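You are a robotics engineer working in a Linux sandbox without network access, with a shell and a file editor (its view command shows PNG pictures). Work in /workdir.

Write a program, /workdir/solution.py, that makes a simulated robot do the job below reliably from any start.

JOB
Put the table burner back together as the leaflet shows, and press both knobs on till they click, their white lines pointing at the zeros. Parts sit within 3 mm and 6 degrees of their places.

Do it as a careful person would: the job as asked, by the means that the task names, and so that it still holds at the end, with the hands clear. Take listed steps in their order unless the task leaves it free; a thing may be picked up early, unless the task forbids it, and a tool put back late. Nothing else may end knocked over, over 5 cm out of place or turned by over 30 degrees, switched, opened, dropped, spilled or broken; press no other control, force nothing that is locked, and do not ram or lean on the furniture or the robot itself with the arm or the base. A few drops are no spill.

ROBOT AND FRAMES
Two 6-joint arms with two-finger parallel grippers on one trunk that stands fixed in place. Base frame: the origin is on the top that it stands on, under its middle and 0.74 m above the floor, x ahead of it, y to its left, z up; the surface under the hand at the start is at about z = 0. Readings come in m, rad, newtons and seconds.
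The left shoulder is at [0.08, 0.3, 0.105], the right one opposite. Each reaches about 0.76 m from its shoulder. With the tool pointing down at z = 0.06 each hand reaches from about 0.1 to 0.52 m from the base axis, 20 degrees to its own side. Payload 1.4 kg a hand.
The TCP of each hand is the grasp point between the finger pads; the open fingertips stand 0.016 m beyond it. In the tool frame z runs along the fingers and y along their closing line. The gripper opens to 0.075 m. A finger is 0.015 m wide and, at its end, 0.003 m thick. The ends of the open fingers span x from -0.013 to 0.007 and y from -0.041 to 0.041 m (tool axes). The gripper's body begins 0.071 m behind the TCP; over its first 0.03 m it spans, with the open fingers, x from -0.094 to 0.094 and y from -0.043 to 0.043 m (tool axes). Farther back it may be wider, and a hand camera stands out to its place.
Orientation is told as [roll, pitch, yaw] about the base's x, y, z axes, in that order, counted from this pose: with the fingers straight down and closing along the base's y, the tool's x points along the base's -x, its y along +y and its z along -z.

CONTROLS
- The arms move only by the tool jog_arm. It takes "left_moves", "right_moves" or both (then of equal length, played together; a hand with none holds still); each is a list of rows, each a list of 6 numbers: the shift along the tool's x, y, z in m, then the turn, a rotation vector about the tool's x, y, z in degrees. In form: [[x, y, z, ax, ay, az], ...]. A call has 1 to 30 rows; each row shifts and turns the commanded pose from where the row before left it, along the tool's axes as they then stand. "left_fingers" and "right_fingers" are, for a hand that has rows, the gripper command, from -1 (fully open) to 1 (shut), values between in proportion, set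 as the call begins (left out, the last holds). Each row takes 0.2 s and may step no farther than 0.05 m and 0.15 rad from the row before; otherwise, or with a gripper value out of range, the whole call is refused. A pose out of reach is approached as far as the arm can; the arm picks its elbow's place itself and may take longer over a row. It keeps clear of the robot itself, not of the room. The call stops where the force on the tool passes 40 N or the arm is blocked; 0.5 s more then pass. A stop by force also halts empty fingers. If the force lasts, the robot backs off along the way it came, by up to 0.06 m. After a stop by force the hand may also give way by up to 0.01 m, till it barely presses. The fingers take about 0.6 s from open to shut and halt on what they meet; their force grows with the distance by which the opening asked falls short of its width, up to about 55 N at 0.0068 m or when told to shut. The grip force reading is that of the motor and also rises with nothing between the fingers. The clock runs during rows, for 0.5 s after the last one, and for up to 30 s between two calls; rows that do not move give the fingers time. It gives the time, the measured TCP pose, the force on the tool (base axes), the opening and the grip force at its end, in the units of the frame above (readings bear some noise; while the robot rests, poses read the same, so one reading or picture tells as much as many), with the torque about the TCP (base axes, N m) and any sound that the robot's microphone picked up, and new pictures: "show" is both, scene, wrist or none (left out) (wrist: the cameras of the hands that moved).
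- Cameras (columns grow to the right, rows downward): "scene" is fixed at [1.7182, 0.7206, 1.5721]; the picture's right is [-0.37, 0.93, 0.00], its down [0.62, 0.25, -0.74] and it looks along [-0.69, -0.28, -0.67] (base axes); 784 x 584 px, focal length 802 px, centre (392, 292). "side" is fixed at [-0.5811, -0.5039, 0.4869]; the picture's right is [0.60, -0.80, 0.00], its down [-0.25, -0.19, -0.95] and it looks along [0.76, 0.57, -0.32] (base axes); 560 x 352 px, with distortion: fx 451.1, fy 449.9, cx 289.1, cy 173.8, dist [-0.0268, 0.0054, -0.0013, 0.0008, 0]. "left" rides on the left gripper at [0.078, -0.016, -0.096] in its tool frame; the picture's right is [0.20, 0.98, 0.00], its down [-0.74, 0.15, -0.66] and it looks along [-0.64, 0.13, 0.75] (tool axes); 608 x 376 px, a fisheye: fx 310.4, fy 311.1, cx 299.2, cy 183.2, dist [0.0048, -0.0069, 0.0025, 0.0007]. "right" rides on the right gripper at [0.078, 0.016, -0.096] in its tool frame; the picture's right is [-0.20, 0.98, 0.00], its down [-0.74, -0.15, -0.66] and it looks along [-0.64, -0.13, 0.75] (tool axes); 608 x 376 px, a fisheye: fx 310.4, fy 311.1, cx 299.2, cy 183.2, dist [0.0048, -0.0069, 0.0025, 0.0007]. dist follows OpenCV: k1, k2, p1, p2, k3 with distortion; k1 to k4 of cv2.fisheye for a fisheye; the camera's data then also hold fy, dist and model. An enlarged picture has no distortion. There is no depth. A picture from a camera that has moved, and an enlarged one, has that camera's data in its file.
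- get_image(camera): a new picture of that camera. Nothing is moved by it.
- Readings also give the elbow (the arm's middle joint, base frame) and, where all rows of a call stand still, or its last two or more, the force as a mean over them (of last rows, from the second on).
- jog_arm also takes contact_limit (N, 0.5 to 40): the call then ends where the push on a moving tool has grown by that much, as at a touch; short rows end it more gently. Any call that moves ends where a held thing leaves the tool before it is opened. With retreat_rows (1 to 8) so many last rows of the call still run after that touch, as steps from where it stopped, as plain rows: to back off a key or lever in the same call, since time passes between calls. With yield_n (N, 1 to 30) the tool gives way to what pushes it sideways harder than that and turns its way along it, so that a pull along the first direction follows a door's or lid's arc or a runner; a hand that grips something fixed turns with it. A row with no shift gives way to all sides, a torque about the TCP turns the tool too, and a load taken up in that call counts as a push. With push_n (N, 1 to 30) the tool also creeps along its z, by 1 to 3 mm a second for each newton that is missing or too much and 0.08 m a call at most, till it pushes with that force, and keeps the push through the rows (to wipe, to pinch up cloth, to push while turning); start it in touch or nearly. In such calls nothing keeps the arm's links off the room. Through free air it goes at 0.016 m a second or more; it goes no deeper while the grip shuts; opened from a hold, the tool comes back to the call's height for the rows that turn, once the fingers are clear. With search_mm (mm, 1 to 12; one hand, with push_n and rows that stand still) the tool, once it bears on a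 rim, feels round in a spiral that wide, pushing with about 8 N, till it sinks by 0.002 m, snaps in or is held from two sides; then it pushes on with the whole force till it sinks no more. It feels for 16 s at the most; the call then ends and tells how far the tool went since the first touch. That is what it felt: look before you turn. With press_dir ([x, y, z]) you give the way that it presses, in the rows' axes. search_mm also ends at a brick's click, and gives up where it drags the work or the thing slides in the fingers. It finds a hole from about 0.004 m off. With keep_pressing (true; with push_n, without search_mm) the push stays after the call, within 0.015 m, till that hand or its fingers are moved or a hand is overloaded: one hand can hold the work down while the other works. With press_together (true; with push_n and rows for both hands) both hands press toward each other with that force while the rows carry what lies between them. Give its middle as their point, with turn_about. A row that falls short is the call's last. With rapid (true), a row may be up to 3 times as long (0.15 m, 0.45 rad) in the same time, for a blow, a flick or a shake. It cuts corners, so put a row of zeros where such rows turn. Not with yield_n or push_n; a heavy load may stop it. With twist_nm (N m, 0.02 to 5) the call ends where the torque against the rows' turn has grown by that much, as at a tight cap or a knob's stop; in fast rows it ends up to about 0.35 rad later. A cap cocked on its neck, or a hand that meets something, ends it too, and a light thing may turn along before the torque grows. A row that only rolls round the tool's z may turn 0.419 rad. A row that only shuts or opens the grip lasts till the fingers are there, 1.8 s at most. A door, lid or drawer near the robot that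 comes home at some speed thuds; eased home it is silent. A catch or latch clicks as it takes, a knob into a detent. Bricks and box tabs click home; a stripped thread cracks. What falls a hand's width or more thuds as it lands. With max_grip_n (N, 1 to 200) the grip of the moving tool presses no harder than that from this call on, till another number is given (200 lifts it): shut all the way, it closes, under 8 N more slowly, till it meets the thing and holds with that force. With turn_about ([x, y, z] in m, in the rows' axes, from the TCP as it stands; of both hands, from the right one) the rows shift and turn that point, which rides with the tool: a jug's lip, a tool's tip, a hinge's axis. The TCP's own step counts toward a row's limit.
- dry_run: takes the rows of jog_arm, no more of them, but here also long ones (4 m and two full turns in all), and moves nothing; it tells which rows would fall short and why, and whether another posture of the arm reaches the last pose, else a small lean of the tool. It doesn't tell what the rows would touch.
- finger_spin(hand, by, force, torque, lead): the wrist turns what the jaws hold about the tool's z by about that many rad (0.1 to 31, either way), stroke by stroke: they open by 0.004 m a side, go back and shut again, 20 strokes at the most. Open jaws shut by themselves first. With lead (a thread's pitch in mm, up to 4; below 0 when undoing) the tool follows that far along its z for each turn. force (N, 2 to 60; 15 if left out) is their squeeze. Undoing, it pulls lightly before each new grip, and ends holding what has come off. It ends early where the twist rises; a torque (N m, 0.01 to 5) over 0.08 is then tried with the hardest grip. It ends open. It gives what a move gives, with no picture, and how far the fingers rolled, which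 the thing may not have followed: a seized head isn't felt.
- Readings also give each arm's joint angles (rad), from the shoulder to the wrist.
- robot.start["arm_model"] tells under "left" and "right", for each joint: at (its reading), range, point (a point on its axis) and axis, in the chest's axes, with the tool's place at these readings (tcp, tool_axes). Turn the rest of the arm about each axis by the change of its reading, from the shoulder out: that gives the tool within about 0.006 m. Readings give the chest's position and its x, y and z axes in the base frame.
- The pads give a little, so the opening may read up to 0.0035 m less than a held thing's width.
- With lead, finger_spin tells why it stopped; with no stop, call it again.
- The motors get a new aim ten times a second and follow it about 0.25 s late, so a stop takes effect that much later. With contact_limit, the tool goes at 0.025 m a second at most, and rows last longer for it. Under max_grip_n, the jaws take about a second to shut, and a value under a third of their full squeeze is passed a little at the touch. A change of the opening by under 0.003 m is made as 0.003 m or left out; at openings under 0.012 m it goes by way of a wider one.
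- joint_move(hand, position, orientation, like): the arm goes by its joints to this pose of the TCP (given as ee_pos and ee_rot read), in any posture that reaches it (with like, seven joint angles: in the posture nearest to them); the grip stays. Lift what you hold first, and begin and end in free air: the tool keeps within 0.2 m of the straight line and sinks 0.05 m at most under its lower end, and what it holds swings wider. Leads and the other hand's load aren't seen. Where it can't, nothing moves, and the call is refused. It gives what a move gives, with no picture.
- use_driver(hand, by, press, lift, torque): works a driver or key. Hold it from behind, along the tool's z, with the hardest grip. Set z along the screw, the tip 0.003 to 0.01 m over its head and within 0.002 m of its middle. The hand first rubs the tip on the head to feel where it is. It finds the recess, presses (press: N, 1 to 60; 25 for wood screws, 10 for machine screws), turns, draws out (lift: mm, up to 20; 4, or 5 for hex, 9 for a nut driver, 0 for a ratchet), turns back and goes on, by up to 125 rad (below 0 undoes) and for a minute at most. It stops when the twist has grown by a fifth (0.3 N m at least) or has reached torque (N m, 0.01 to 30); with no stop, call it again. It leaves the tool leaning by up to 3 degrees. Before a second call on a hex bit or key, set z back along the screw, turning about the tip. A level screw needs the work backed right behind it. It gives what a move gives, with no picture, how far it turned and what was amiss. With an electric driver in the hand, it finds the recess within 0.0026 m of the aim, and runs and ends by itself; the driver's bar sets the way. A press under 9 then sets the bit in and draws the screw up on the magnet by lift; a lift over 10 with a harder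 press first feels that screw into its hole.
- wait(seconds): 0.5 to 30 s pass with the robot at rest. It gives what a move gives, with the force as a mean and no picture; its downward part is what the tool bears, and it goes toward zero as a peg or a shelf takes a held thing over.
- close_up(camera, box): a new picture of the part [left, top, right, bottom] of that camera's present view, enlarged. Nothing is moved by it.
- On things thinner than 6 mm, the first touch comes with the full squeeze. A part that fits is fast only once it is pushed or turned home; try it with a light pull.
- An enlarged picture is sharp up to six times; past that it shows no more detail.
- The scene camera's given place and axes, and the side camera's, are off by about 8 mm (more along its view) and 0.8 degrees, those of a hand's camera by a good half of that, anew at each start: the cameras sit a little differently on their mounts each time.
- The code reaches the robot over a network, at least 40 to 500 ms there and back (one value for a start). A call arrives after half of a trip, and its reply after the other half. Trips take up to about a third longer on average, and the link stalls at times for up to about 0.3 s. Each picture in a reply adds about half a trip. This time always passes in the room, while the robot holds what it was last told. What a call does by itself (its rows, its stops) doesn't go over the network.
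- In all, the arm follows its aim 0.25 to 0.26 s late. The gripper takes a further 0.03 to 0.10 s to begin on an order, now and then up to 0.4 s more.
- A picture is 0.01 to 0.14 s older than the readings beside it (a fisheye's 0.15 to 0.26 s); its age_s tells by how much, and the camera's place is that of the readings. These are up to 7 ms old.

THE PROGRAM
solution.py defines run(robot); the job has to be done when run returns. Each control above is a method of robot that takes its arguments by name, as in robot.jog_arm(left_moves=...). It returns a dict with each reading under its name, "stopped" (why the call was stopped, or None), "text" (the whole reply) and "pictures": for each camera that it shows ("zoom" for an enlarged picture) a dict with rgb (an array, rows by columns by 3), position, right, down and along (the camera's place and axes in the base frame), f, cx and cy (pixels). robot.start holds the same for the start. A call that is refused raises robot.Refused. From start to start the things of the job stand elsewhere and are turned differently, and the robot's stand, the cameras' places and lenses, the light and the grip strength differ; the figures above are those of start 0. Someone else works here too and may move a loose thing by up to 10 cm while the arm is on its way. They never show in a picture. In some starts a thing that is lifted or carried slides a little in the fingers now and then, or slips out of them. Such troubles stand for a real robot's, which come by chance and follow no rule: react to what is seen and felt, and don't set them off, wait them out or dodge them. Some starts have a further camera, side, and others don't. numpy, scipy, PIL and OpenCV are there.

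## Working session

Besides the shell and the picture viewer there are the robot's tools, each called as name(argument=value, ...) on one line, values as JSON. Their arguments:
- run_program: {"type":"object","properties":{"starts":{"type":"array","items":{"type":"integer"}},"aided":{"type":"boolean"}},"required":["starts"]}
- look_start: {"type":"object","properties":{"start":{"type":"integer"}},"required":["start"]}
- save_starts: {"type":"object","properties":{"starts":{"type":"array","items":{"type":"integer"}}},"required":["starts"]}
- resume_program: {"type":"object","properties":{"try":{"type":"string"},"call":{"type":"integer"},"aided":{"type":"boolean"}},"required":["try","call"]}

Start 0 reads:
time: 0.0
left_ee_pos: [0.4003, 0.2977, 0.1138]
left_ee_rot: [-0.004, -0.007, 0.002]
left_contact_force: [-0.3, 0.4, -0.4]
left_moment: [0.03, -0.01, -0.04]
left_opening: 0.075
left_finger_force: 0.1
left_joint angles: [0.005, 0.431, 0.0, 1.344, 1.36, 1.567, 0.005]
left_elbow: [0.1901, 0.299, 0.3449]
right_ee_pos: [0.3983, -0.2982, 0.1308]
right_ee_rot: [0.002, -0.002, -0.003]
right_contact_force: [-0.5, -0.6, -0.2]
right_moment: [-0.03, 0.04, -0.01]
right_opening: 0.075
right_finger_force: 0.1
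right_joint angles: [0.003, 0.435, 0.0, 1.271, 1.435, 1.569, 0.007]
right_elbow: [0.1912, -0.2999, 0.345]
chest position: [-0.0001, -0.0, 0.105]
chest axes: [[1.0, 0.0, 0.0], [0.0, 1.0, 0.0], [0.0, 0.0, 1.0]]
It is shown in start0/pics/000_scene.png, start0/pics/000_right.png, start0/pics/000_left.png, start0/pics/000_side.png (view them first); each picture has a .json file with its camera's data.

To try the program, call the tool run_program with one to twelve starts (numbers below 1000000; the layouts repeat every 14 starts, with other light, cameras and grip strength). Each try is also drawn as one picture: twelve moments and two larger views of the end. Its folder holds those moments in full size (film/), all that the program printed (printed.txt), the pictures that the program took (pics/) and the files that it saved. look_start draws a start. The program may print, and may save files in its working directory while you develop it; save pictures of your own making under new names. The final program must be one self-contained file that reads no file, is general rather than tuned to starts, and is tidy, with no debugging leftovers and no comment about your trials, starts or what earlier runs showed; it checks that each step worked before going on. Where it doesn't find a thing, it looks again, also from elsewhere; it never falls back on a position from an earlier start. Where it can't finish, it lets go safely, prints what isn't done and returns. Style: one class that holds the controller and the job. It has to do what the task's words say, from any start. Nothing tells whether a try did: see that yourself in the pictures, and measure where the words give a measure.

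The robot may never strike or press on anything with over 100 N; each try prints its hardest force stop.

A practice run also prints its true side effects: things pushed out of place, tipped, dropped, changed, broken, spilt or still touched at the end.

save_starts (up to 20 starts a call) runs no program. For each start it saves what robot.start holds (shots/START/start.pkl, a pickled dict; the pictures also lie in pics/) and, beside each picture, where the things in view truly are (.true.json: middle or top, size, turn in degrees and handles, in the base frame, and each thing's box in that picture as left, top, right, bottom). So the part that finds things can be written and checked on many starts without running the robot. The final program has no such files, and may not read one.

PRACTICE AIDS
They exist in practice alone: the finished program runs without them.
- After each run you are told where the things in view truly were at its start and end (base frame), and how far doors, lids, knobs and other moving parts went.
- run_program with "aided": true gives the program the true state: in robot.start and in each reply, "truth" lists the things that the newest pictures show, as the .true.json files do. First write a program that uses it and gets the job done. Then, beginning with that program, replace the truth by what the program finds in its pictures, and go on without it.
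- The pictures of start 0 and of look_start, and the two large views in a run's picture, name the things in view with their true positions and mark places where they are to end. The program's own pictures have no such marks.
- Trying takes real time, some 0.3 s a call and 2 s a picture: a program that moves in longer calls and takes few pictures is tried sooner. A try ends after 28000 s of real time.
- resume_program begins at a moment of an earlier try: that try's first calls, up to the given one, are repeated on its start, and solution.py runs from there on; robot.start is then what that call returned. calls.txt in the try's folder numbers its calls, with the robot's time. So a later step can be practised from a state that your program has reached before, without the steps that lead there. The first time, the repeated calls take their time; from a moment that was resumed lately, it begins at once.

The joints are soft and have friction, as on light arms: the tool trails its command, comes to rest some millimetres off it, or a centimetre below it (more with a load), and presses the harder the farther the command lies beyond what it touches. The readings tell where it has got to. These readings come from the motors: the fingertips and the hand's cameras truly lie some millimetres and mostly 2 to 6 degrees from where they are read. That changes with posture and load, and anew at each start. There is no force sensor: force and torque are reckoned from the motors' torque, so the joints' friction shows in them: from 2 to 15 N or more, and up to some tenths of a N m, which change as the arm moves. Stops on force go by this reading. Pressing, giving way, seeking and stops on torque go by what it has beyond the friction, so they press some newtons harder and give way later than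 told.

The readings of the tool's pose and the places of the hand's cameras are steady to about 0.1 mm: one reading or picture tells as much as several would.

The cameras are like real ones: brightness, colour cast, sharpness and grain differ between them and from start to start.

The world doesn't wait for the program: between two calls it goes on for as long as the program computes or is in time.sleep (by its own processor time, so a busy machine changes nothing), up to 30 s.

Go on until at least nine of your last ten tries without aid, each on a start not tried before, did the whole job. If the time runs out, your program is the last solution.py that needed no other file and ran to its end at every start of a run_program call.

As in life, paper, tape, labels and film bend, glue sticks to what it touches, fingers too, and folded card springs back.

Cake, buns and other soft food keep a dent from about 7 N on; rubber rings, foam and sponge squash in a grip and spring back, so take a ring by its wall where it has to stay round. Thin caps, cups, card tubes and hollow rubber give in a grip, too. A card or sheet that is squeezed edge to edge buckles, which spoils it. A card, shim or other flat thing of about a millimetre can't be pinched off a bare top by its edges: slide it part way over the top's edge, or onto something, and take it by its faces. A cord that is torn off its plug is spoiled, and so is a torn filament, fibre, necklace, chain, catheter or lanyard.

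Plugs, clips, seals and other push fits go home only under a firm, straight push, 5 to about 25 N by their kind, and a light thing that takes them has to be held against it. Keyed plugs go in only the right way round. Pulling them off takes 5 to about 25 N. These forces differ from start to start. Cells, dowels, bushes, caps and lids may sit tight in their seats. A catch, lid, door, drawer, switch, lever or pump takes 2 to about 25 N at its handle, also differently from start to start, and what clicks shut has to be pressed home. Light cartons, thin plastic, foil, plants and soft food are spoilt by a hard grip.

```bash
cd /workdir && ls -laR . | head -50 && cat start0/pics/*.json; nproc; free -g; python3 -c "import cv2, scipy, numpy; print(cv2.__version__, scipy.__version__, numpy.__version__)"; pip list 2>/dev/null
```

```text
.:
total 16
drwxr-xr-x  4 agent agent 4096 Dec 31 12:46 .
drwxr-xr-x 22 root  root  4096 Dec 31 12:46 ..
drwxr-xr-x  2 agent agent 4096 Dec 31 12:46 pics
drwxr-xr-x  3 agent agent 4096 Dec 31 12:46 start0

./pics:
total 8
drwxr-xr-x 2 agent agent 4096 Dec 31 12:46 .
drwxr-xr-x 4 agent agent 4096 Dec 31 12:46 ..

./start0:
total 12
drwxr-xr-x 3 agent agent 4096 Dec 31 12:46 .
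drwxr-xr-x 4 agent agent 4096 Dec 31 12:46 ..
drwxr-xr-x 2 agent agent 4096 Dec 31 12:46 pics

./start0/pics:
total 1728
drwxr-xr-x 2 agent agent   4096 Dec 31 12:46 .
drwxr-xr-x 3 agent agent   4096 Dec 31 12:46 ..
-rw-r--r-- 1 agent agent    274 Jan  1  1970 000_left.json
-rw-r--r-- 1 agent agent 356891 Jan  1  1970 000_left.png
-rw-r--r-- 1 agent agent    273 Jan  1  1970 000_right.json
-rw-r--r-- 1 agent agent 337312 Jan  1  1970 000_right.png
-rw-r--r-- 1 agent agent    197 Jan  1  1970 000_scene.json
-rw-r--r-- 1 agent agent 747845 Jan  1  1970 000_scene.png
-rw-r--r-- 1 agent agent    279 Jan  1  1970 000_side.json
-rw-r--r-- 1 agent agent 293991 Jan  1  1970 000_side.png
{"position": [0.3207, 0.2808, 0.2098], "right": [-0.2057, 0.9786, -0.0066], "down": [0.7327, 0.1584, 0.6618], "along": [0.6488, 0.1313, -0.7496], "f": 310.4, "cx": 299.2, "cy": 183.2, "fy": 311.1, "dist": [0.0048, -0.0069, 0.0025, 0.0007], "model": "fisheye", "age_s": 0.24}{"position": [0.3208, -0.2824, 0.2272], "right": [0.2047, 0.9788, 0.001], "down": [0.7367, -0.1548, 0.6583], "along": [0.6445, -0.134, -0.7527], "f": 310.4, "cx": 299.2, "cy": 183.2, "fy": 311.1, "dist": [0.0048, -0.0069, 0.0025, 0.0007], "model": "fisheye", "age_s": 0.22}{"position": [1.7182, 0.7206, 1.5721], "right": [-0.3719, 0.9283, 0.0], "down": [0.6249, 0.2504, -0.7395], "along": [-0.6864, -0.275, -0.6732], "f": 802.3, "cx": 392.0, "cy": 292.0, "age_s": 0.105}{"position": [-0.5811, -0.5039, 0.4869], "right": [0.6028, -0.7979, 0.0], "down": [-0.2525, -0.1908, -0.9486], "along": [0.7569, 0.5718, -0.3165], "f": 451.1, "cx": 289.1, "cy": 173.8, "fy": 449.9, "dist": [-0.0268, 0.0054, -0.0013, 0.0008, 0], "model": "radial", "age_s": 0.063}2
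               total        used        free      shared  buff/cache   available
Mem:               3           0           3           0           0           3
Swap:              0           0           0
4.12.0 1.16.1 2.3.5
```

View /workdir/start0/pics/000_scene.png

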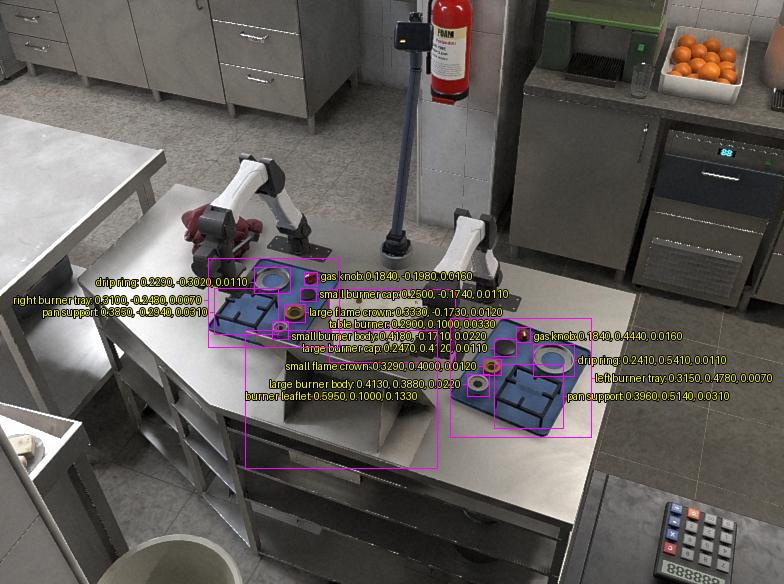

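View /workdir/start0/pics/000_right.png

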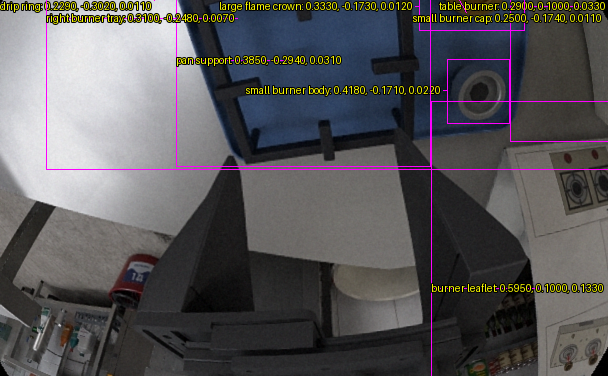

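View /workdir/start0/pics/000_left.png

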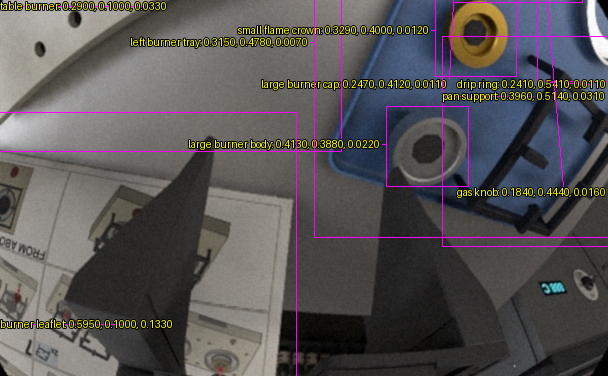

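View /workdir/start0/pics/000_side.png

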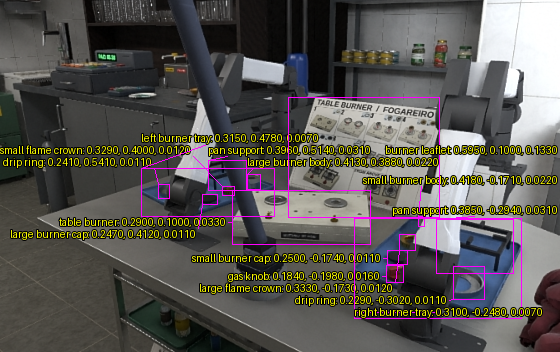

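save_starts(starts=[0,1,2,3,4,5,6,7,8,9,10,11,12,13])

```text
shots/0: start.pkl, pics/000_scene.true.json, pics/000_right.true.json, pics/000_left.true.json, pics/000_side.true.json
shots/1: start.pkl, pics/000_scene.true.json, pics/000_right.true.json, pics/000_left.true.json, pics/000_side.true.json
shots/2: start.pkl, pics/000_scene.true.json, pics/000_right.true.json, pics/000_left.true.json, pics/000_side.true.json
shots/3: start.pkl, pics/000_scene.true.json, pics/000_right.true.json, pics/000_left.true.json, pics/000_side.true.json
shots/4: start.pkl, pics/000_scene.true.json, pics/000_right.true.json, pics/000_left.true.json, pics/000_side.true.json
shots/5: start.pkl, pics/000_scene.true.json, pics/000_right.true.json, pics/000_left.true.json, pics/000_side.true.json
shots/6: start.pkl, pics/000_scene.true.json, pics/000_right.true.json, pics/000_left.true.json, pics/000_side.true.json
shots/7: start.pkl, pics/000_scene.true.json, pics/000_right.true.json, pics/000_left.true.json, pics/000_side.true.json
shots/8: start.pkl, pics/000_scene.true.json, pics/000_right.true.json, pics/000_left.true.json, pics/000_side.true.json
shots/9: start.pkl, pics/000_scene.true.json, pics/000_right.true.json, pics/000_left.true.json, pics/000_side.true.json
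shots/10: start.pkl, pics/000_scene.true.json, pics/000_right.true.json, pics/000_left.true.json, pics/000_side.true.json
shots/11: start.pkl, pics/000_scene.true.json, pics/000_right.true.json, pics/000_left.true.json, pics/000_side.true.json
shots/12: start.pkl, pics/000_scene.true.json, pics/000_right.true.json, pics/000_left.true.json, pics/000_side.true.json
shots/13: start.pkl, pics/000_scene.true.json, pics/000_right.true.json, pics/000_left.true.json, pics/000_side.true.json
```

```bash
cd /workdir && ls -R shots/0 shots/1 && cat shots/0/pics/000_scene.true.json && python3 -c "
import pickle
d=pickle.load(open('shots/0/start.pkl','rb'))
for k,v in d.items():
    if k!='pictures': print(k, v)
for k,v in d['pictures'].items(): print(k,{a:(b if a!='rgb' else b.shape) for a,b in v.items()})
"
```

```text
shots/0:
pics
start.pkl

shots/0/pics:
000_left.json
000_left.png
000_left.true.json
000_right.json
000_right.png
000_right.true.json
000_scene.json
000_scene.png
000_scene.true.json
000_side.json
000_side.png
000_side.true.json

shots/1:
pics
start.pkl

shots/1/pics:
000_left.json
000_left.png
000_left.true.json
000_right.json
000_right.png
000_right.true.json
000_scene.json
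000_scene.png
000_scene.true.json
000_side.json
000_side.png
000_side.true.json
{"time_s": 0.0, "things": [{"name": "table burner", "centre": [0.29, 0.1, 0.033], "size": [0.32, 0.21, 0.065], "yaw": -60.0, "tilt": 0, "foot_top_z": [0.0, 0.065], "box": [329, 289, 455, 362]}, {"name": "drip ring", "centre": [0.241, 0.541, 0.011], "size": [0.102, 0.102, 0.013], "yaw": -98.0, "tilt": 0, "foot_top_z": [0.004, 0.017], "box": [533, 344, 574, 376]}, {"name": "large burner body", "centre": [0.413, 0.388, 0.022], "size": [0.054, 0.054, 0.036], "yaw": -98.0, "tilt": 0, "foot_top_z": [0.004, 0.04], "box": [467, 374, 489, 396]}, {"name": "large flame crown", "centre": [0.333, -0.173, 0.012], "size": [0.058, 0.058, 0.016], "yaw": -89.0, "tilt": 0, "foot_top_z": [0.004, 0.021], "box": [284, 304, 305, 322]}, {"name": "large burner cap", "centre": [0.247, 0.412, 0.011], "size": [0.058, 0.058, 0.014], "yaw": -98.0, "tilt": 0, "foot_top_z": [0.004, 0.018], "box": [494, 339, 516, 356]}, {"name": "pan support", "centre": [0.396, 0.514, 0.031], "size": [0.128, 0.128, 0.054], "yaw": -98.0, "tilt": 0, "foot_top_z": [0.004, 0.058], "box": [494, 364, 563, 428]}, {"name": "drip ring", "centre": [0.229, -0.302, 0.011], "size": [0.102, 0.102, 0.013], "yaw": -89.0, "tilt": 0, "foot_top_z": [0.004, 0.017], "box": [254, 267, 290, 293]}, {"name": "small burner body", "centre": [0.418, -0.171, 0.022], "size": [0.042, 0.042, 0.036], "yaw": -89.0, "tilt": 0, "foot_top_z": [0.004, 0.04], "box": [272, 321, 288, 339]}, {"name": "small flame crown", "centre": [0.329, 0.4, 0.012], "size": [0.046, 0.046, 0.016], "yaw": -98.0, "tilt": 0, "foot_top_z": [0.004, 0.021], "box": [483, 359, 501, 375]}, {"name": "small burner cap", "centre": [0.25, -0.174, 0.011], "size": [0.046, 0.046, 0.014], "yaw": -89.0, "tilt": 0, "foot_top_z":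 [0.004, 0.018], "box": [300, 288, 316, 301]}, {"name": "pan support", "centre": [0.385, -0.294, 0.031], "size": [0.128, 0.128, 0.054], "yaw": -89.0, "tilt": 0, "foot_top_z": [0.004, 0.058], "box": [214, 288, 278, 334]}, {"name": "gas knob", "centre": [0.184, 0.444, 0.016], "size": [0.033, 0.034, 0.024], "yaw": -63.0, "tilt": 0, "foot_top_z": [0.004, 0.028], "box": [516, 327, 530, 342]}, {"name": "gas knob", "centre": [0.184, -0.198, 0.016], "size": [0.033, 0.034, 0.024], "yaw": -124.0, "tilt": 0, "foot_top_z": [0.004, 0.028], "box": [304, 272, 317, 285]}, {"name": "right burner tray", "centre": [0.31, -0.248, 0.007], "size": [0.265, 0.325, 0.014], "yaw": -89.0, "tilt": 0, "foot_top_z": [0.0, 0.014], "box": [208, 258, 339, 347]}, {"name": "left burner tray", "centre": [0.315, 0.478, 0.007], "size": [0.265, 0.325, 0.014], "yaw": -98.0, "tilt": 0, "foot_top_z": [0.0, 0.014], "box": [450, 318, 591, 437]}, {"name": "burner leaflet", "centre": [0.595, 0.1, 0.133], "size": [0.42, 0.193, 0.265], "yaw": -90.0, "tilt": 0, "foot_top_z": [0.0, 0.265], "box": [245, 330, 437, 468]}]}stopped None
text time: 0.0
left_ee_pos: [0.4003, 0.2977, 0.1138]
left_ee_rot: [-0.004, -0.007, 0.002]
left_contact_force: [-0.3, 0.4, -0.4]
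left_moment: [0.03, -0.01, -0.04]
left_opening: 0.075
left_finger_force: 0.1
left_joint angles: [0.005, 0.431, 0.0, 1.344, 1.36, 1.567, 0.005]
left_elbow: [0.1901, 0.299, 0.3449]
right_ee_pos: [0.3983, -0.2982, 0.1308]
right_ee_rot: [0.002, -0.002, -0.003]
right_contact_force: [-0.5, -0.6, -0.2]
right_moment: [-0.03, 0.04, -0.01]
right_opening: 0.075
right_finger_force: 0.1
right_joint angles: [0.003, 0.435, 0.0, 1.271, 1.435, 1.569, 0.007]
right_elbow: [0.1912, -0.2999, 0.345]
chest position: [-0.0001, -0.0, 0.105]
chest axes: [[1.0, 0.0, 0.0], [0.0, 1.0, 0.0], [0.0, 0.0, 1.0]]
time 0.0
left_ee_pos [0.4003, 0.2977, 0.1138]
left_ee_rot [-0.004, -0.007, 0.002]
left_contact_force [-0.3, 0.4, -0.4]
left_moment [0.03, -0.01, -0.04]
left_opening 0.075
left_finger_force 0.1
left_joint angles [0.005, 0.431, 0.0, 1.344, 1.36, 1.567, 0.005]
left_elbow [0.1901, 0.299, 0.3449]
right_ee_pos [0.3983, -0.2982, 0.1308]
right_ee_rot [0.002, -0.002, -0.003]
right_contact_force [-0.5, -0.6, -0.2]
right_moment [-0.03, 0.04, -0.01]
right_opening 0.075
right_finger_force 0.1
right_joint angles [0.003, 0.435, 0.0, 1.271, 1.435, 1.569, 0.007]
right_elbow [0.1912, -0.2999, 0.345]
chest position [-0.0001, -0.0, 0.105]
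chest axes [[1.0, 0.0, 0.0], [0.0, 1.0, 0.0], [0.0, 0.0, 1.0]]
arm_model {'left': {'at': [0.00454, 0.4304, 0.0, 1.34338, 1.35996, 1.56783, 0.00593], 'range': [[-2.58309, 3.01942], [-1.53589, 2.05949], [0.0, 0.0], [0.03491, 3.05433], [-1.53589, 1.53589], [0.03491, 3.10669], [-2.05949, 2.05949]], 'point': [[0.06, 0.3, -0.0409], [0.08, 0.2999, 0.0], [0.08, 0.2999, 0.0], [0.1901, 0.2994, 0.24], [0.4422, 0.2982, 0.2494], [0.4823, 0.2981, 0.1757], [0.4431, 0.2982, 0.1401]], 'axis': [[0.0, 0.0, -1.0], [0.0046, 1.0, 0.0], [0.0, 0.0, 0.0], [0.0046, 1.0, 0.0], [0.0046, 1.0, 0.0], [1.0, -0.0046, 0.0079], [-0.0078, 0.0029, 1.0]], 'slides': [False, False, False, False, False, False, False], 'tcp': [0.4001, 0.2977, 0.0087], 'tool_axes': [[-1.0, -0.0014, -0.0078], [-0.0013, 1.0, -0.0029], [0.0078, -0.0029, -1.0]]}, 'right': {'at': [0.00332, 0.43406, 0.0, 1.27095, 1.43414, 1.56853, 0.00663], 'range': [[-2.58309, 3.01942], [-1.53589, 2.05949], [0.0, 0.0], [0.03491, 3.05433], [-1.53589, 1.53589], [0.03491, 3.10669], [-2.05949, 2.05949]], 'point': [[0.06, -0.3, -0.0409], [0.08, -0.2999, 0.0], [0.08, -0.2999, 0.0], [0.191, -0.2995, 0.2395], [0.4419, -0.2987, 0.2662], [0.4815, -0.2986, 0.1923], [0.4421, -0.2987, 0.1569]], 'axis': [[0.0, 0.0, 1.0], [-0.0033, 1.0, 0.0], [0.0, 0.0, 0.0], [-0.0033, 1.0, 0.0], [-0.0033, 1.0, 0.0], [-1.0, -0.0033, -0.0024], [0.0024, 0.0023, -1.0]], 'slides': [False, False, False, False, False, False, False], 'tcp': [0.3984, -0.2982, 0.0258], 'tool_axes': [[-1.0, 0.0033, -0.0024], [0.0033, 1.0, 0.0023], [0.0024, 0.0023, -1.0]]}}
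scene {'position': array([1.7182, 0.7206, 1.5721]), 'right': array([-0.3719,  0.9283,  0.    ]), 'down': array([ 0.6249,  0.2504, -0.7395]), 'along': array([-0.6864, -0.275 , -0.6732]), 'f': 802.3, 'cx': 392.0, 'cy': 292.0, 'age_s': 0.105, 'rgb': (584, 784, 3)}
right {'position': array([ 0.3208, -0.2824,  0.2272]), 'right': array([0.2047, 0.9788, 0.001 ]), 'down': array([ 0.7367, -0.1548,  0.6583]), 'along': array([ 0.6445, -0.134 , -0.7527]), 'f': 310.4, 'cx': 299.2, 'cy': 183.2, 'fy': 311.1, 'dist': array([ 0.0048, -0.0069,  0.0025,  0.0007]), 'model': 'fisheye', 'age_s': 0.22, 'rgb': (376, 608, 3)}
left {'position': array([0.3207, 0.2808, 0.2098]), 'right': array([-0.2057,  0.9786, -0.0066]), 'down': array([0.7327, 0.1584, 0.6618]), 'along': array([ 0.6488,  0.1313, -0.7496]), 'f': 310.4, 'cx': 299.2, 'cy': 183.2, 'fy': 311.1, 'dist': array([ 0.0048, -0.0069,  0.0025,  0.0007]), 'model': 'fisheye', 'age_s': 0.24, 'rgb': (376, 608, 3)}
side {'position': array([-0.5811, -0.5039,  0.4869]), 'right': array([ 0.6028, -0.7979,  0.    ]), 'down': array([-0.2525, -0.1908, -0.9486]), 'along': array([ 0.7569,  0.5718, -0.3165]), 'f': 451.1, 'cx': 289.1, 'cy': 173.8, 'fy': 449.9, 'dist': array([-0.0268,  0.0054, -0.0013,  0.0008,  0.    ]), 'model': 'radial', 'age_s': 0.063, 'rgb': (352, 560, 3)}
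```

```bash
cd /workdir && python3 -c "
import pickle,json,glob
for s in range(14):
    d=pickle.load(open(f'shots/{s}/start.pkl','rb'))
    print('==',s,list(d['pictures']), d['left_ee_pos'],d['right_ee_pos'],d['chest position'], d['arm_model']['left']['point'][0], d['pictures']['scene']['position'], d['pictures']['left']['f'],d['pictures']['left']['rgb'].shape,d['pictures']['left'].get('model'))
    t=json.load(open(f'shots/{s}/pics/000_scene.true.json'))
    for th in t['things']:
        print('  ',th['name'],th['centre'],th['size'],th['yaw'],th['tilt'] or '', [k for k in th if k not in ('name','centre','size','yaw','tilt','foot_top_z','box')] or '')
" | head -150
```

```text
== 0 ['scene', 'right', 'left', 'side'] [0.4003, 0.2977, 0.1138] [0.3983, -0.2982, 0.1308] [-0.0001, -0.0, 0.105] [0.06, 0.3, -0.0409] [1.7182 0.7206 1.5721] 310.4 (376, 608, 3) fisheye
   table burner [0.29, 0.1, 0.033] [0.32, 0.21, 0.065] -60.0  
   drip ring [0.241, 0.541, 0.011] [0.102, 0.102, 0.013] -98.0  
   large burner body [0.413, 0.388, 0.022] [0.054, 0.054, 0.036] -98.0  
   large flame crown [0.333, -0.173, 0.012] [0.058, 0.058, 0.016] -89.0  
   large burner cap [0.247, 0.412, 0.011] [0.058, 0.058, 0.014] -98.0  
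   pan support [0.396, 0.514, 0.031] [0.128, 0.128, 0.054] -98.0  
   drip ring [0.229, -0.302, 0.011] [0.102, 0.102, 0.013] -89.0  
   small burner body [0.418, -0.171, 0.022] [0.042, 0.042, 0.036] -89.0  
   small flame crown [0.329, 0.4, 0.012] [0.046, 0.046, 0.016] -98.0  
   small burner cap [0.25, -0.174, 0.011] [0.046, 0.046, 0.014] -89.0  
   pan support [0.385, -0.294, 0.031] [0.128, 0.128, 0.054] -89.0  
   gas knob [0.184, 0.444, 0.016] [0.033, 0.034, 0.024] -63.0  
   gas knob [0.184, -0.198, 0.016] [0.033, 0.034, 0.024] -124.0  
   right burner tray [0.31, -0.248, 0.007] [0.265, 0.325, 0.014] -89.0  
   left burner tray [0.315, 0.478, 0.007] [0.265, 0.325, 0.014] -98.0  
   burner leaflet [0.595, 0.1, 0.133] [0.42, 0.193, 0.265] -90.0  
== 1 ['scene', 'right', 'left', 'side'] [0.3969, 0.2984, 0.123] [0.3996, -0.2981, 0.1308] [-0.0, -0.0, 0.105] [0.06, 0.3, -0.0409] [1.7563 0.2707 1.5046] 310.4 (376, 608, 3) fisheye
   table burner [0.309, 0.059, 0.033] [0.32, 0.21, 0.065] -165.0  
   drip ring [0.269, 0.406, 0.011] [0.102, 0.102, 0.013] -88.0  
   large burner body [0.466, 0.287, 0.022] [0.054, 0.054, 0.036] -88.0  
   large flame crown [0.41, -0.247, 0.012] [0.058, 0.058, 0.016] -86.0  
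   large burner cap [0.298, 0.28, 0.011] [0.058, 0.058, 0.014] -88.0  
   pan support [0.426, 0.408, 0.031] [0.128, 0.128, 0.054] -88.0  
   drip ring [0.313, -0.382, 0.011] [0.102, 0.102, 0.013] -86.0  
   small burner body [0.494, -0.24, 0.022] [0.042, 0.042, 0.036] -86.0  
   small flame crown [0.381, 0.284, 0.012] [0.046, 0.046, 0.016] -88.0  
   small burner cap [0.327, -0.253, 0.011] [0.046, 0.046, 0.014] -86.0  
   pan support [0.469, -0.365, 0.031] [0.128, 0.128, 0.054] -86.0  
   gas knob [0.231, 0.3, 0.016] [0.033, 0.034, 0.024] -53.0  
   gas knob [0.144, -0.249, 0.012] [0.033, 0.034, 0.024] 127.0  
   right burner tray [0.391, -0.324, 0.007] [0.265, 0.325, 0.014] -86.0  
   left burner tray [0.353, 0.357, 0.007] [0.265, 0.325, 0.014] -88.0  
   burner leaflet [0.645, 0.05, 0.133] [0.42, 0.193, 0.265] -90.0  
== 2 ['scene', 'right', 'left', 'side'] [0.3967, 0.2976, 0.132] [0.3989, -0.298, 0.1309] [0.0, 0.0, 0.1051] [0.06, 0.3, -0.0409] [ 0.038  -0.7601  0.8721] 310.4 (376, 608, 3) fisheye
   table burner [0.303, 0.062, 0.033] [0.32, 0.21, 0.065] 159.0  
   drip ring [0.27, 0.451, 0.011] [0.102, 0.102, 0.013] -88.0  
   large burner body [0.467, 0.333, 0.022] [0.054, 0.054, 0.036] -88.0  
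   large flame crown [0.39, -0.225, 0.012] [0.058, 0.058, 0.016] -91.0  
   large burner cap [0.299, 0.326, 0.011] [0.058, 0.058, 0.014] -88.0  
   pan support [0.427, 0.453, 0.031] [0.128, 0.128, 0.054] -88.0  
   drip ring [0.281, -0.351, 0.011] [0.102, 0.102, 0.013] -91.0  
   small burner body [0.475, -0.227, 0.022] [0.042, 0.042, 0.036] -91.0  
   small flame crown [0.382, 0.329, 0.012] [0.046, 0.046, 0.016] -88.0  
   small burner cap [0.307, -0.224, 0.011] [0.046, 0.046, 0.014] -91.0  
   pan support [0.438, -0.348, 0.031] [0.128, 0.128, 0.054] -91.0  
   gas knob [0.231, 0.346, 0.016] [0.033, 0.034, 0.024] -53.0  
   gas knob [0.253, -0.252, 0.016] [0.033, 0.034, 0.024] 90.0  
   right burner tray [0.364, -0.3, 0.007] [0.265, 0.325, 0.014] -91.0  
   left burner tray [0.354, 0.403, 0.007] [0.265, 0.325, 0.014] -88.0  
   burner leaflet [0.649, 0.092, 0.133] [0.42, 0.193, 0.265] -90.0  
== 3 ['scene', 'right', 'left', 'side'] [0.3983, 0.298, 0.1253] [0.3977, -0.2978, 0.1308] [-0.0, -0.0, 0.1048] [0.06, 0.3, -0.0409] [-0.3396 -1.1446  1.497 ] 310.4 (376, 608, 3) fisheye
   table burner [0.363, 0.137, 0.033] [0.32, 0.21, 0.065] -179.0  
   drip ring [0.269, 0.478, 0.011] [0.102, 0.102, 0.013] -86.0  
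   large burner body [0.469, 0.364, 0.022] [0.054, 0.054, 0.036] -86.0  
   large flame crown [0.39, -0.195, 0.012] [0.058, 0.058, 0.016] -92.0  
   large burner cap [0.301, 0.353, 0.011] [0.058, 0.058, 0.014] -86.0  
   pan support [0.426, 0.484, 0.031] [0.128, 0.128, 0.054] -86.0  
   drip ring [0.279, -0.319, 0.011] [0.102, 0.102, 0.013] -92.0  
   small burner body [0.475, -0.198, 0.022] [0.042, 0.042, 0.036] -92.0  
   small flame crown [0.384, 0.359, 0.012] [0.046, 0.046, 0.016] -86.0  
   small burner cap [0.307, -0.193, 0.011] [0.046, 0.046, 0.014] -92.0  
   pan support [0.437, -0.319, 0.031] [0.128, 0.128, 0.054] -92.0  
   gas knob [0.233, 0.371, 0.016] [0.033, 0.034, 0.024] -51.0  
   gas knob [0.248, -0.206, 0.016] [0.033, 0.034, 0.024] -116.0  
   right burner tray [0.363, -0.27, 0.007] [0.265, 0.325, 0.014] -92.0  
   left burner tray [0.354, 0.432, 0.007] [0.265, 0.325, 0.014] -86.0  
   burner leaflet [0.645, 0.1, 0.133] [0.42, 0.193, 0.265] -90.0  
== 4 ['scene', 'right', 'left', 'side'] [0.3986, 0.2978, 0.1313] [0.3985, -0.2981, 0.1308] [0.0, -0.0, 0.1051] [0.06, 0.3, -0.0409] [1.8747 0.712  1.4796] 310.4 (376, 608, 3) fisheye
   table burner [0.263, 0.039, 0.033] [0.32, 0.21, 0.065] 173.0  
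   drip ring [0.272, 0.419, 0.011] [0.102, 0.102, 0.013] -97.0  
   large burner body [0.448, 0.27, 0.022] [0.054, 0.054, 0.036] -97.0  
   large flame crown [0.393, -0.218, 0.012] [0.058, 0.058, 0.016] -96.0  
   large burner cap [0.281, 0.29, 0.011] [0.058, 0.058, 0.014] -97.0  
   pan support [0.427, 0.396, 0.031] [0.128, 0.128, 0.054] -97.0  
   drip ring [0.274, -0.334, 0.011] [0.102, 0.102, 0.013] -96.0  
   small burner body [0.478, -0.227, 0.022] [0.042, 0.042, 0.036] -96.0  
   small flame crown [0.363, 0.28, 0.012] [0.046, 0.046, 0.016] -97.0  
   small burner cap [0.31, -0.21, 0.011] [0.046, 0.046, 0.014] -96.0  
   pan support [0.43, -0.345, 0.031] [0.128, 0.128, 0.054] -96.0  
   gas knob [0.217, 0.321, 0.016] [0.033, 0.034, 0.024] -62.0  
   gas knob [0.249, -0.244, 0.016] [0.033, 0.034, 0.024] -86.0  
   right burner tray [0.361, -0.29, 0.007] [0.265, 0.325, 0.014] -96.0  
   left burner tray [0.347, 0.358, 0.007] [0.265, 0.325, 0.014] -97.0  
   burner leaflet [0.639, 0.117, 0.133] [0.42, 0.193, 0.265] -90.0  
== 5 ['scene', 'right', 'left', 'side'] [0.3973, 0.2974, 0.1366] [0.3974, -0.2985, 0.1296] [-0.0, -0.0, 0.105] [0.06, 0.3, -0.0409] [ 0.788  -1.031   1.2959] 310.4 (376, 608, 3) fisheye
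   table burner [0.321, 0.044, 0.033] [0.32, 0.21, 0.065] -130.0  
   drip ring [0.246, 0.455, 0.011] [0.102, 0.102, 0.013] -86.0  
   large burner body [0.447, 0.342, 0.022] [0.054, 0.054, 0.036] -86.0  
   large flame crown [0.385, -0.226, 0.012] [0.058, 0.058, 0.016] -90.0  
   large burner cap [0.279, 0.33, 0.011] [0.058, 0.058, 0.014] -86.0  
   pan support [0.403, 0.461, 0.031] [0.128, 0.128, 0.054] -86.0  
   drip ring [0.277, -0.352, 0.011] [0.102, 0.102, 0.013] -90.0  
   small burner body [0.47, -0.226, 0.022] [0.042, 0.042, 0.036] -90.0  
   small flame crown [0.362, 0.336, 0.012] [0.046, 0.046, 0.016] -86.0  
   small burner cap [0.302, -0.225, 0.011] [0.046, 0.046, 0.014] -90.0  
   pan support [0.434, -0.348, 0.031] [0.128, 0.128, 0.054] -90.0  
   gas knob [0.211, 0.348, 0.016] [0.033, 0.034, 0.024] -51.0  
   gas knob [0.242, -0.268, 0.016] [0.033, 0.034, 0.024] -171.0  
   right burner tray [0.359, -0.3, 0.007] [0.265, 0.325, 0.014] -90.0  
   left burner tray [0.332, 0.409, 0.007] [0.265, 0.325, 0.014] -86.0  
   burner leaflet [0.645, 0.028, 0.133] [0.42, 0.193, 0.265] -90.0  
== 6 ['scene', 'right', 'left', 'side'] [0.3982, 0.298, 0.1349] [0.397, -0.2982, 0.131] [-0.0001, 0.0001, 0.105] [0.06, 0.3, -0.0409] [-0.1443 -0.8574  1.3881] 310.4 (376, 608, 3) fisheye
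   table burner [0.288, 0.021, 0.033] [0.32, 0.21, 0.065] 21.0  
   drip ring [0.269, 0.41, 0.011] [0.102, 0.102, 0.013] -87.0  
   large burner body [0.467, 0.293, 0.022] [0.054, 0.054, 0.036] -87.0  
   large flame crown [0.401, -0.256, 0.012] [0.058, 0.058, 0.016] -95.0  
   large burner cap [0.299, 0.285, 0.011] [0.058, 0.058, 0.014] -87.0  
   pan support [0.427, 0.413, 0.031] [0.128, 0.128, 0.054] -87.0  
   drip ring [0.283, -0.372, 0.011] [0.102, 0.102, 0.013] -95.0  
   small burner body [0.486, -0.264, 0.022] [0.042, 0.042, 0.036] -95.0  
   small flame crown [0.382, 0.289, 0.012] [0.046, 0.046, 0.016] -87.0  
   small burner cap [0.319, -0.248, 0.011] [0.046, 0.046, 0.014] -95.0  
   pan support [0.44, -0.382, 0.031] [0.128, 0.128, 0.054] -95.0  
   gas knob [0.231, 0.304, 0.016] [0.033, 0.034, 0.024] -52.0  
   gas knob [0.239, -0.251, 0.016] [0.033, 0.034, 0.024] -126.0  
   right burner tray [0.369, -0.328, 0.007] [0.265, 0.325, 0.014] -95.0  
   left burner tray [0.354, 0.362, 0.007] [0.265, 0.325, 0.014] -87.0  
   burner leaflet [0.645, 0.05, 0.133] [0.42, 0.193, 0.265] -90.0  
== 7 ['scene', 'right', 'left', 'side'] [0.3994, 0.298, 0.1203] [0.3998, -0.2978, 0.1306] [-0.0, -0.0001, 0.1049] [0.06, 0.3, -0.0409] [ 0.5529 -0.7497  1.2368] 310.4 (376, 608, 3) fisheye
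   table burner [0.295, -0.06, 0.033] [0.32, 0.21, 0.065] -140.0  
   drip ring [0.265, 0.409, 0.011] [0.102, 0.102, 0.013] -102.0  
   large burner body [0.426, 0.245, 0.022] [0.054, 0.054, 0.036] -102.0  
   large flame crown [0.4, -0.32, 0.012] [0.058, 0.058, 0.016] -90.0  
   large burner cap [0.262, 0.28, 0.011] [0.058, 0.058, 0.014] -102.0  
   pan support [0.417, 0.371, 0.031] [0.128, 0.128, 0.054] -102.0  
   drip ring [0.293, -0.447, 0.011] [0.102, 0.102, 0.013] -90.0  
   small burner body [0.485, -0.32, 0.022] [0.042, 0.042, 0.036] -90.0  
   small flame crown [0.343, 0.262, 0.012] [0.046, 0.046, 0.016] -102.0  
   small burner cap [0.317, -0.32, 0.011] [0.046, 0.046, 0.014] -90.0  
   pan support [0.45, -0.442, 0.031] [0.128, 0.128, 0.054] -90.0  
   gas knob [0.201, 0.316, 0.016] [0.033, 0.034, 0.024] -67.0  
   gas knob [0.171, -0.373, 0.012] [0.033, 0.034, 0.024] 41.0  
   left burner tray [0.334, 0.341, 0.007] [0.265, 0.325, 0.014] -102.0  
   right burner tray [0.375, -0.395, 0.007] [0.265, 0.325, 0.014] -90.0  
   burner leaflet [0.645, -0.05, 0.133] [0.42, 0.193, 0.265] -90.0  
== 8 ['scene', 'right', 'left', 'side'] [0.399, 0.2982, 0.121] [0.3991, -0.2979, 0.1306] [-0.0001, 0.0001, 0.1048] [0.06, 0.3, -0.0409] [-0.7786 -0.9153  1.4748] 310.4 (376, 608, 3) fisheye
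   table burner [0.289, 0.068, 0.033] [0.32, 0.21, 0.065] -165.0  
   drip ring [0.282, 0.452, 0.011] [0.102, 0.102, 0.013] -97.0  
   large burner body [0.457, 0.303, 0.022] [0.054, 0.054, 0.036] -97.0  
   large flame crown [0.376, -0.225, 0.012] [0.058, 0.058, 0.016] -89.0  
   large burner cap [0.291, 0.323, 0.011] [0.058, 0.058, 0.014] -97.0  
   pan support [0.437, 0.428, 0.031] [0.128, 0.128, 0.054] -97.0  
   drip ring [0.271, -0.354, 0.011] [0.102, 0.102, 0.013] -89.0  
   small burner body [0.461, -0.224, 0.022] [0.042, 0.042, 0.036] -89.0  
   small flame crown [0.373, 0.313, 0.012] [0.046, 0.046, 0.016] -97.0  
   small burner cap [0.293, -0.226, 0.011] [0.046, 0.046, 0.014] -89.0  
   pan support [0.428, -0.347, 0.031] [0.128, 0.128, 0.054] -89.0  
   gas knob [0.227, 0.353, 0.016] [0.033, 0.034, 0.024] -62.0  
   gas knob [0.233, -0.237, 0.016] [0.033, 0.034, 0.024] -151.0  Exception ignored on flushing sys.stdout:
BrokenPipeError: [Errno 32] Broken pipe
```

```bash
cd /workdir && python3 -c "
import pickle,json,glob
for s in range(14):
    d=pickle.load(open(f'shots/{s}/start.pkl','rb'))
    P=d['pictures']
    print('==',s,list(P), P['scene']['position'],P['scene']['f'],P['scene']['rgb'].shape, P['side']['position'] if 'side' in P else None)
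    t=json.load(open(f'shots/{s}/pics/000_scene.true.json'))
    print('   ',len(t['things']),[(th['name'][:11],th['centre'],th['yaw']) for th in t['things'] if th['name'] in ('table burner','gas knob','right burner tray','left burner tray','burner leaflet')])
"
python3 -c "
from PIL import Image
ims=[Image.open(f'/workdir/shots/{s}/pics/000_scene.png') for s in range(1,7)]
W=Image.new('RGB',(784*2,584*3))
for i,im in enumerate(ims): W.paste(im,((i%2)*784,(i//2)*584))
W.save('/workdir/pics/m1.png')
"
```

```text
== 0 ['scene', 'right', 'left', 'side'] [1.7182 0.7206 1.5721] 802.3 (584, 784, 3) [-0.5811 -0.5039  0.4869]
    16 [('table burne', [0.29, 0.1, 0.033], -60.0), ('gas knob', [0.184, 0.444, 0.016], -63.0), ('gas knob', [0.184, -0.198, 0.016], -124.0), ('right burne', [0.31, -0.248, 0.007], -89.0), ('left burner', [0.315, 0.478, 0.007], -98.0), ('burner leaf', [0.595, 0.1, 0.133], -90.0)]
== 1 ['scene', 'right', 'left', 'side'] [1.7563 0.2707 1.5046] 537.0 (584, 784, 3) [-0.8157  2.2262  0.9626]
    16 [('table burne', [0.309, 0.059, 0.033], -165.0), ('gas knob', [0.231, 0.3, 0.016], -53.0), ('gas knob', [0.144, -0.249, 0.012], 127.0), ('right burne', [0.391, -0.324, 0.007], -86.0), ('left burner', [0.353, 0.357, 0.007], -88.0), ('burner leaf', [0.645, 0.05, 0.133], -90.0)]
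== 2 ['scene', 'right', 'left', 'side'] [ 0.038  -0.7601  0.8721] 443.7 (584, 784, 3) [-0.1009  2.3346  0.8743]
    16 [('table burne', [0.303, 0.062, 0.033], 159.0), ('gas knob', [0.231, 0.346, 0.016], -53.0), ('gas knob', [0.253, -0.252, 0.016], 90.0), ('right burne', [0.364, -0.3, 0.007], -91.0), ('left burner', [0.354, 0.403, 0.007], -88.0), ('burner leaf', [0.649, 0.092, 0.133], -90.0)]
== 3 ['scene', 'right', 'left', 'side'] [-0.3396 -1.1446  1.497 ] 650.8 (584, 784, 3) [0.3802 2.9275 0.7911]
    16 [('table burne', [0.363, 0.137, 0.033], -179.0), ('gas knob', [0.233, 0.371, 0.016], -51.0), ('gas knob', [0.248, -0.206, 0.016], -116.0), ('right burne', [0.363, -0.27, 0.007], -92.0), ('left burner', [0.354, 0.432, 0.007], -86.0), ('burner leaf', [0.645, 0.1, 0.133], -90.0)]
== 4 ['scene', 'right', 'left', 'side'] [1.8747 0.712  1.4796] 802.3 (584, 784, 3) [-0.2245 -0.665   0.839 ]
    16 [('table burne', [0.263, 0.039, 0.033], 173.0), ('gas knob', [0.217, 0.321, 0.016], -62.0), ('gas knob', [0.249, -0.244, 0.016], -86.0), ('right burne', [0.361, -0.29, 0.007], -96.0), ('left burner', [0.347, 0.358, 0.007], -97.0), ('burner leaf', [0.639, 0.117, 0.133], -90.0)]
== 5 ['scene', 'right', 'left', 'side'] [ 0.788  -1.031   1.2959] 609.3 (584, 784, 3) [-1.3001 -1.2403  1.4146]
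    16 [('table burne', [0.321, 0.044, 0.033], -130.0), ('gas knob', [0.211, 0.348, 0.016], -51.0), ('gas knob', [0.242, -0.268, 0.016], -171.0), ('right burne', [0.359, -0.3, 0.007], -90.0), ('left burner', [0.332, 0.409, 0.007], -86.0), ('burner leaf', [0.645, 0.028, 0.133], -90.0)]
== 6 ['scene', 'right', 'left', 'side'] [-0.1443 -0.8574  1.3881] 501.7 (584, 784, 3) [-0.6972 -1.1702  1.2198]
    16 [('table burne', [0.288, 0.021, 0.033], 21.0), ('gas knob', [0.231, 0.304, 0.016], -52.0), ('gas knob', [0.239, -0.251, 0.016], -126.0), ('right burne', [0.369, -0.328, 0.007], -95.0), ('left burner', [0.354, 0.362, 0.007], -87.0), ('burner leaf', [0.645, 0.05, 0.133], -90.0)]
== 7 ['scene', 'right', 'left', 'side'] [ 0.5529 -0.7497  1.2368] 423.1 (584, 784, 3) [-1.013  -1.1343  0.8479]
    16 [('table burne', [0.295, -0.06, 0.033], -140.0), ('gas knob', [0.201, 0.316, 0.016], -67.0), ('gas knob', [0.171, -0.373, 0.012], 41.0), ('left burner', [0.334, 0.341, 0.007], -102.0), ('right burne', [0.375, -0.395, 0.007], -90.0), ('burner leaf', [0.645, -0.05, 0.133], -90.0)]
== 8 ['scene', 'right', 'left', 'side'] [-0.7786 -0.9153  1.4748] 716.1 (584, 784, 3) [-0.2117 -0.6534  0.8634]
    16 [('table burne', [0.289, 0.068, 0.033], -165.0), ('gas knob', [0.227, 0.353, 0.016], -62.0), ('gas knob', [0.233, -0.237, 0.016], -151.0), ('right burne', [0.352, -0.301, 0.007], -89.0), ('left burner', [0.357, 0.39, 0.007], -97.0), ('burner leaf', [0.645, 0.05, 0.133], -90.0)]
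== 9 ['scene', 'right', 'left', 'side'] [ 1.1124 -1.1947  1.2457] 626.9 (584, 784, 3) [-0.7905 -2.0339  0.8155]
    16 [('table burne', [0.26, -0.15, 0.033], 81.0), ('gas knob', [0.257, 0.208, 0.016], -64.0), ('gas knob', [0.059, -0.459, 0.012], 36.0), ('left burner', [0.389, 0.239, 0.007], -99.0), ('right burne', [0.375, -0.495, 0.007], -90.0), ('burner leaf', [0.645, -0.15, 0.133], -90.0)]
== 10 ['scene', 'right', 'left', 'side'] [1.6312 0.2283 1.537 ] 540.7 (584, 784, 3) [-0.88    2.3564  0.629 ]
    16 [('table burne', [0.338, 0.1, 0.033], -103.0), ('gas knob', [0.213, 0.455, 0.016], -65.0), ('gas knob', [0.168, -0.204, 0.012], -9.0), ('right burne', [0.375, -0.245, 0.007], -90.0), ('left burner', [0.345, 0.484, 0.007], -100.0), ('burner leaf', [0.645, 0.1, 0.133], -90.0)]
== 11 ['scene', 'right', 'left', 'side'] [-0.1971 -0.7891  1.3845] 507.0 (584, 784, 3) [-0.5542  2.0924  0.7398]
    16 [('table burne', [0.276, 0.045, 0.033], -150.0), ('gas knob', [0.237, 0.324, 0.016], -53.0), ('gas knob', [0.156, -0.235, 0.012], -63.0), ('right burne', [0.375, -0.295, 0.007], -90.0), ('left burner', [0.36, 0.38, 0.007], -88.0), ('burner leaf', [0.645, 0.05, 0.133], -90.0)]
== 12 ['scene', 'right', 'left', 'side'] [-0.7037 -0.9859  1.4766] 701.3 (584, 784, 3) [-0.07   -0.7331  0.8704]
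    16 [('table burne', [0.268, 0.093, 0.033], 167.0), ('gas knob', [0.211, 0.378, 0.016], -56.0), ('gas knob', [0.234, -0.267, 0.016], -121.0), ('right burne', [0.362, -0.31, 0.007], -86.0), ('left burner', [0.337, 0.428, 0.007], -91.0), ('burner leaf', [0.637, 0.068, 0.133], -87.0)]
== 13 ['scene', 'right', 'left', 'side'] [-0.0872  0.0135  0.6217] 321.0 (584, 784, 3) [0.2719 2.9124 0.8106]
    16 [('table burne', [0.296, 0.051, 0.033], 166.0), ('gas knob', [0.179, 0.366, 0.016], -55.0), ('gas knob', [0.183, -0.199, 0.016], -144.0), ('right burne', [0.318, -0.257, 0.007], -87.0), ('left burner', [0.304, 0.418, 0.007], -90.0), ('burner leaf', [0.595, 0.1, 0.133], -90.0)]
```

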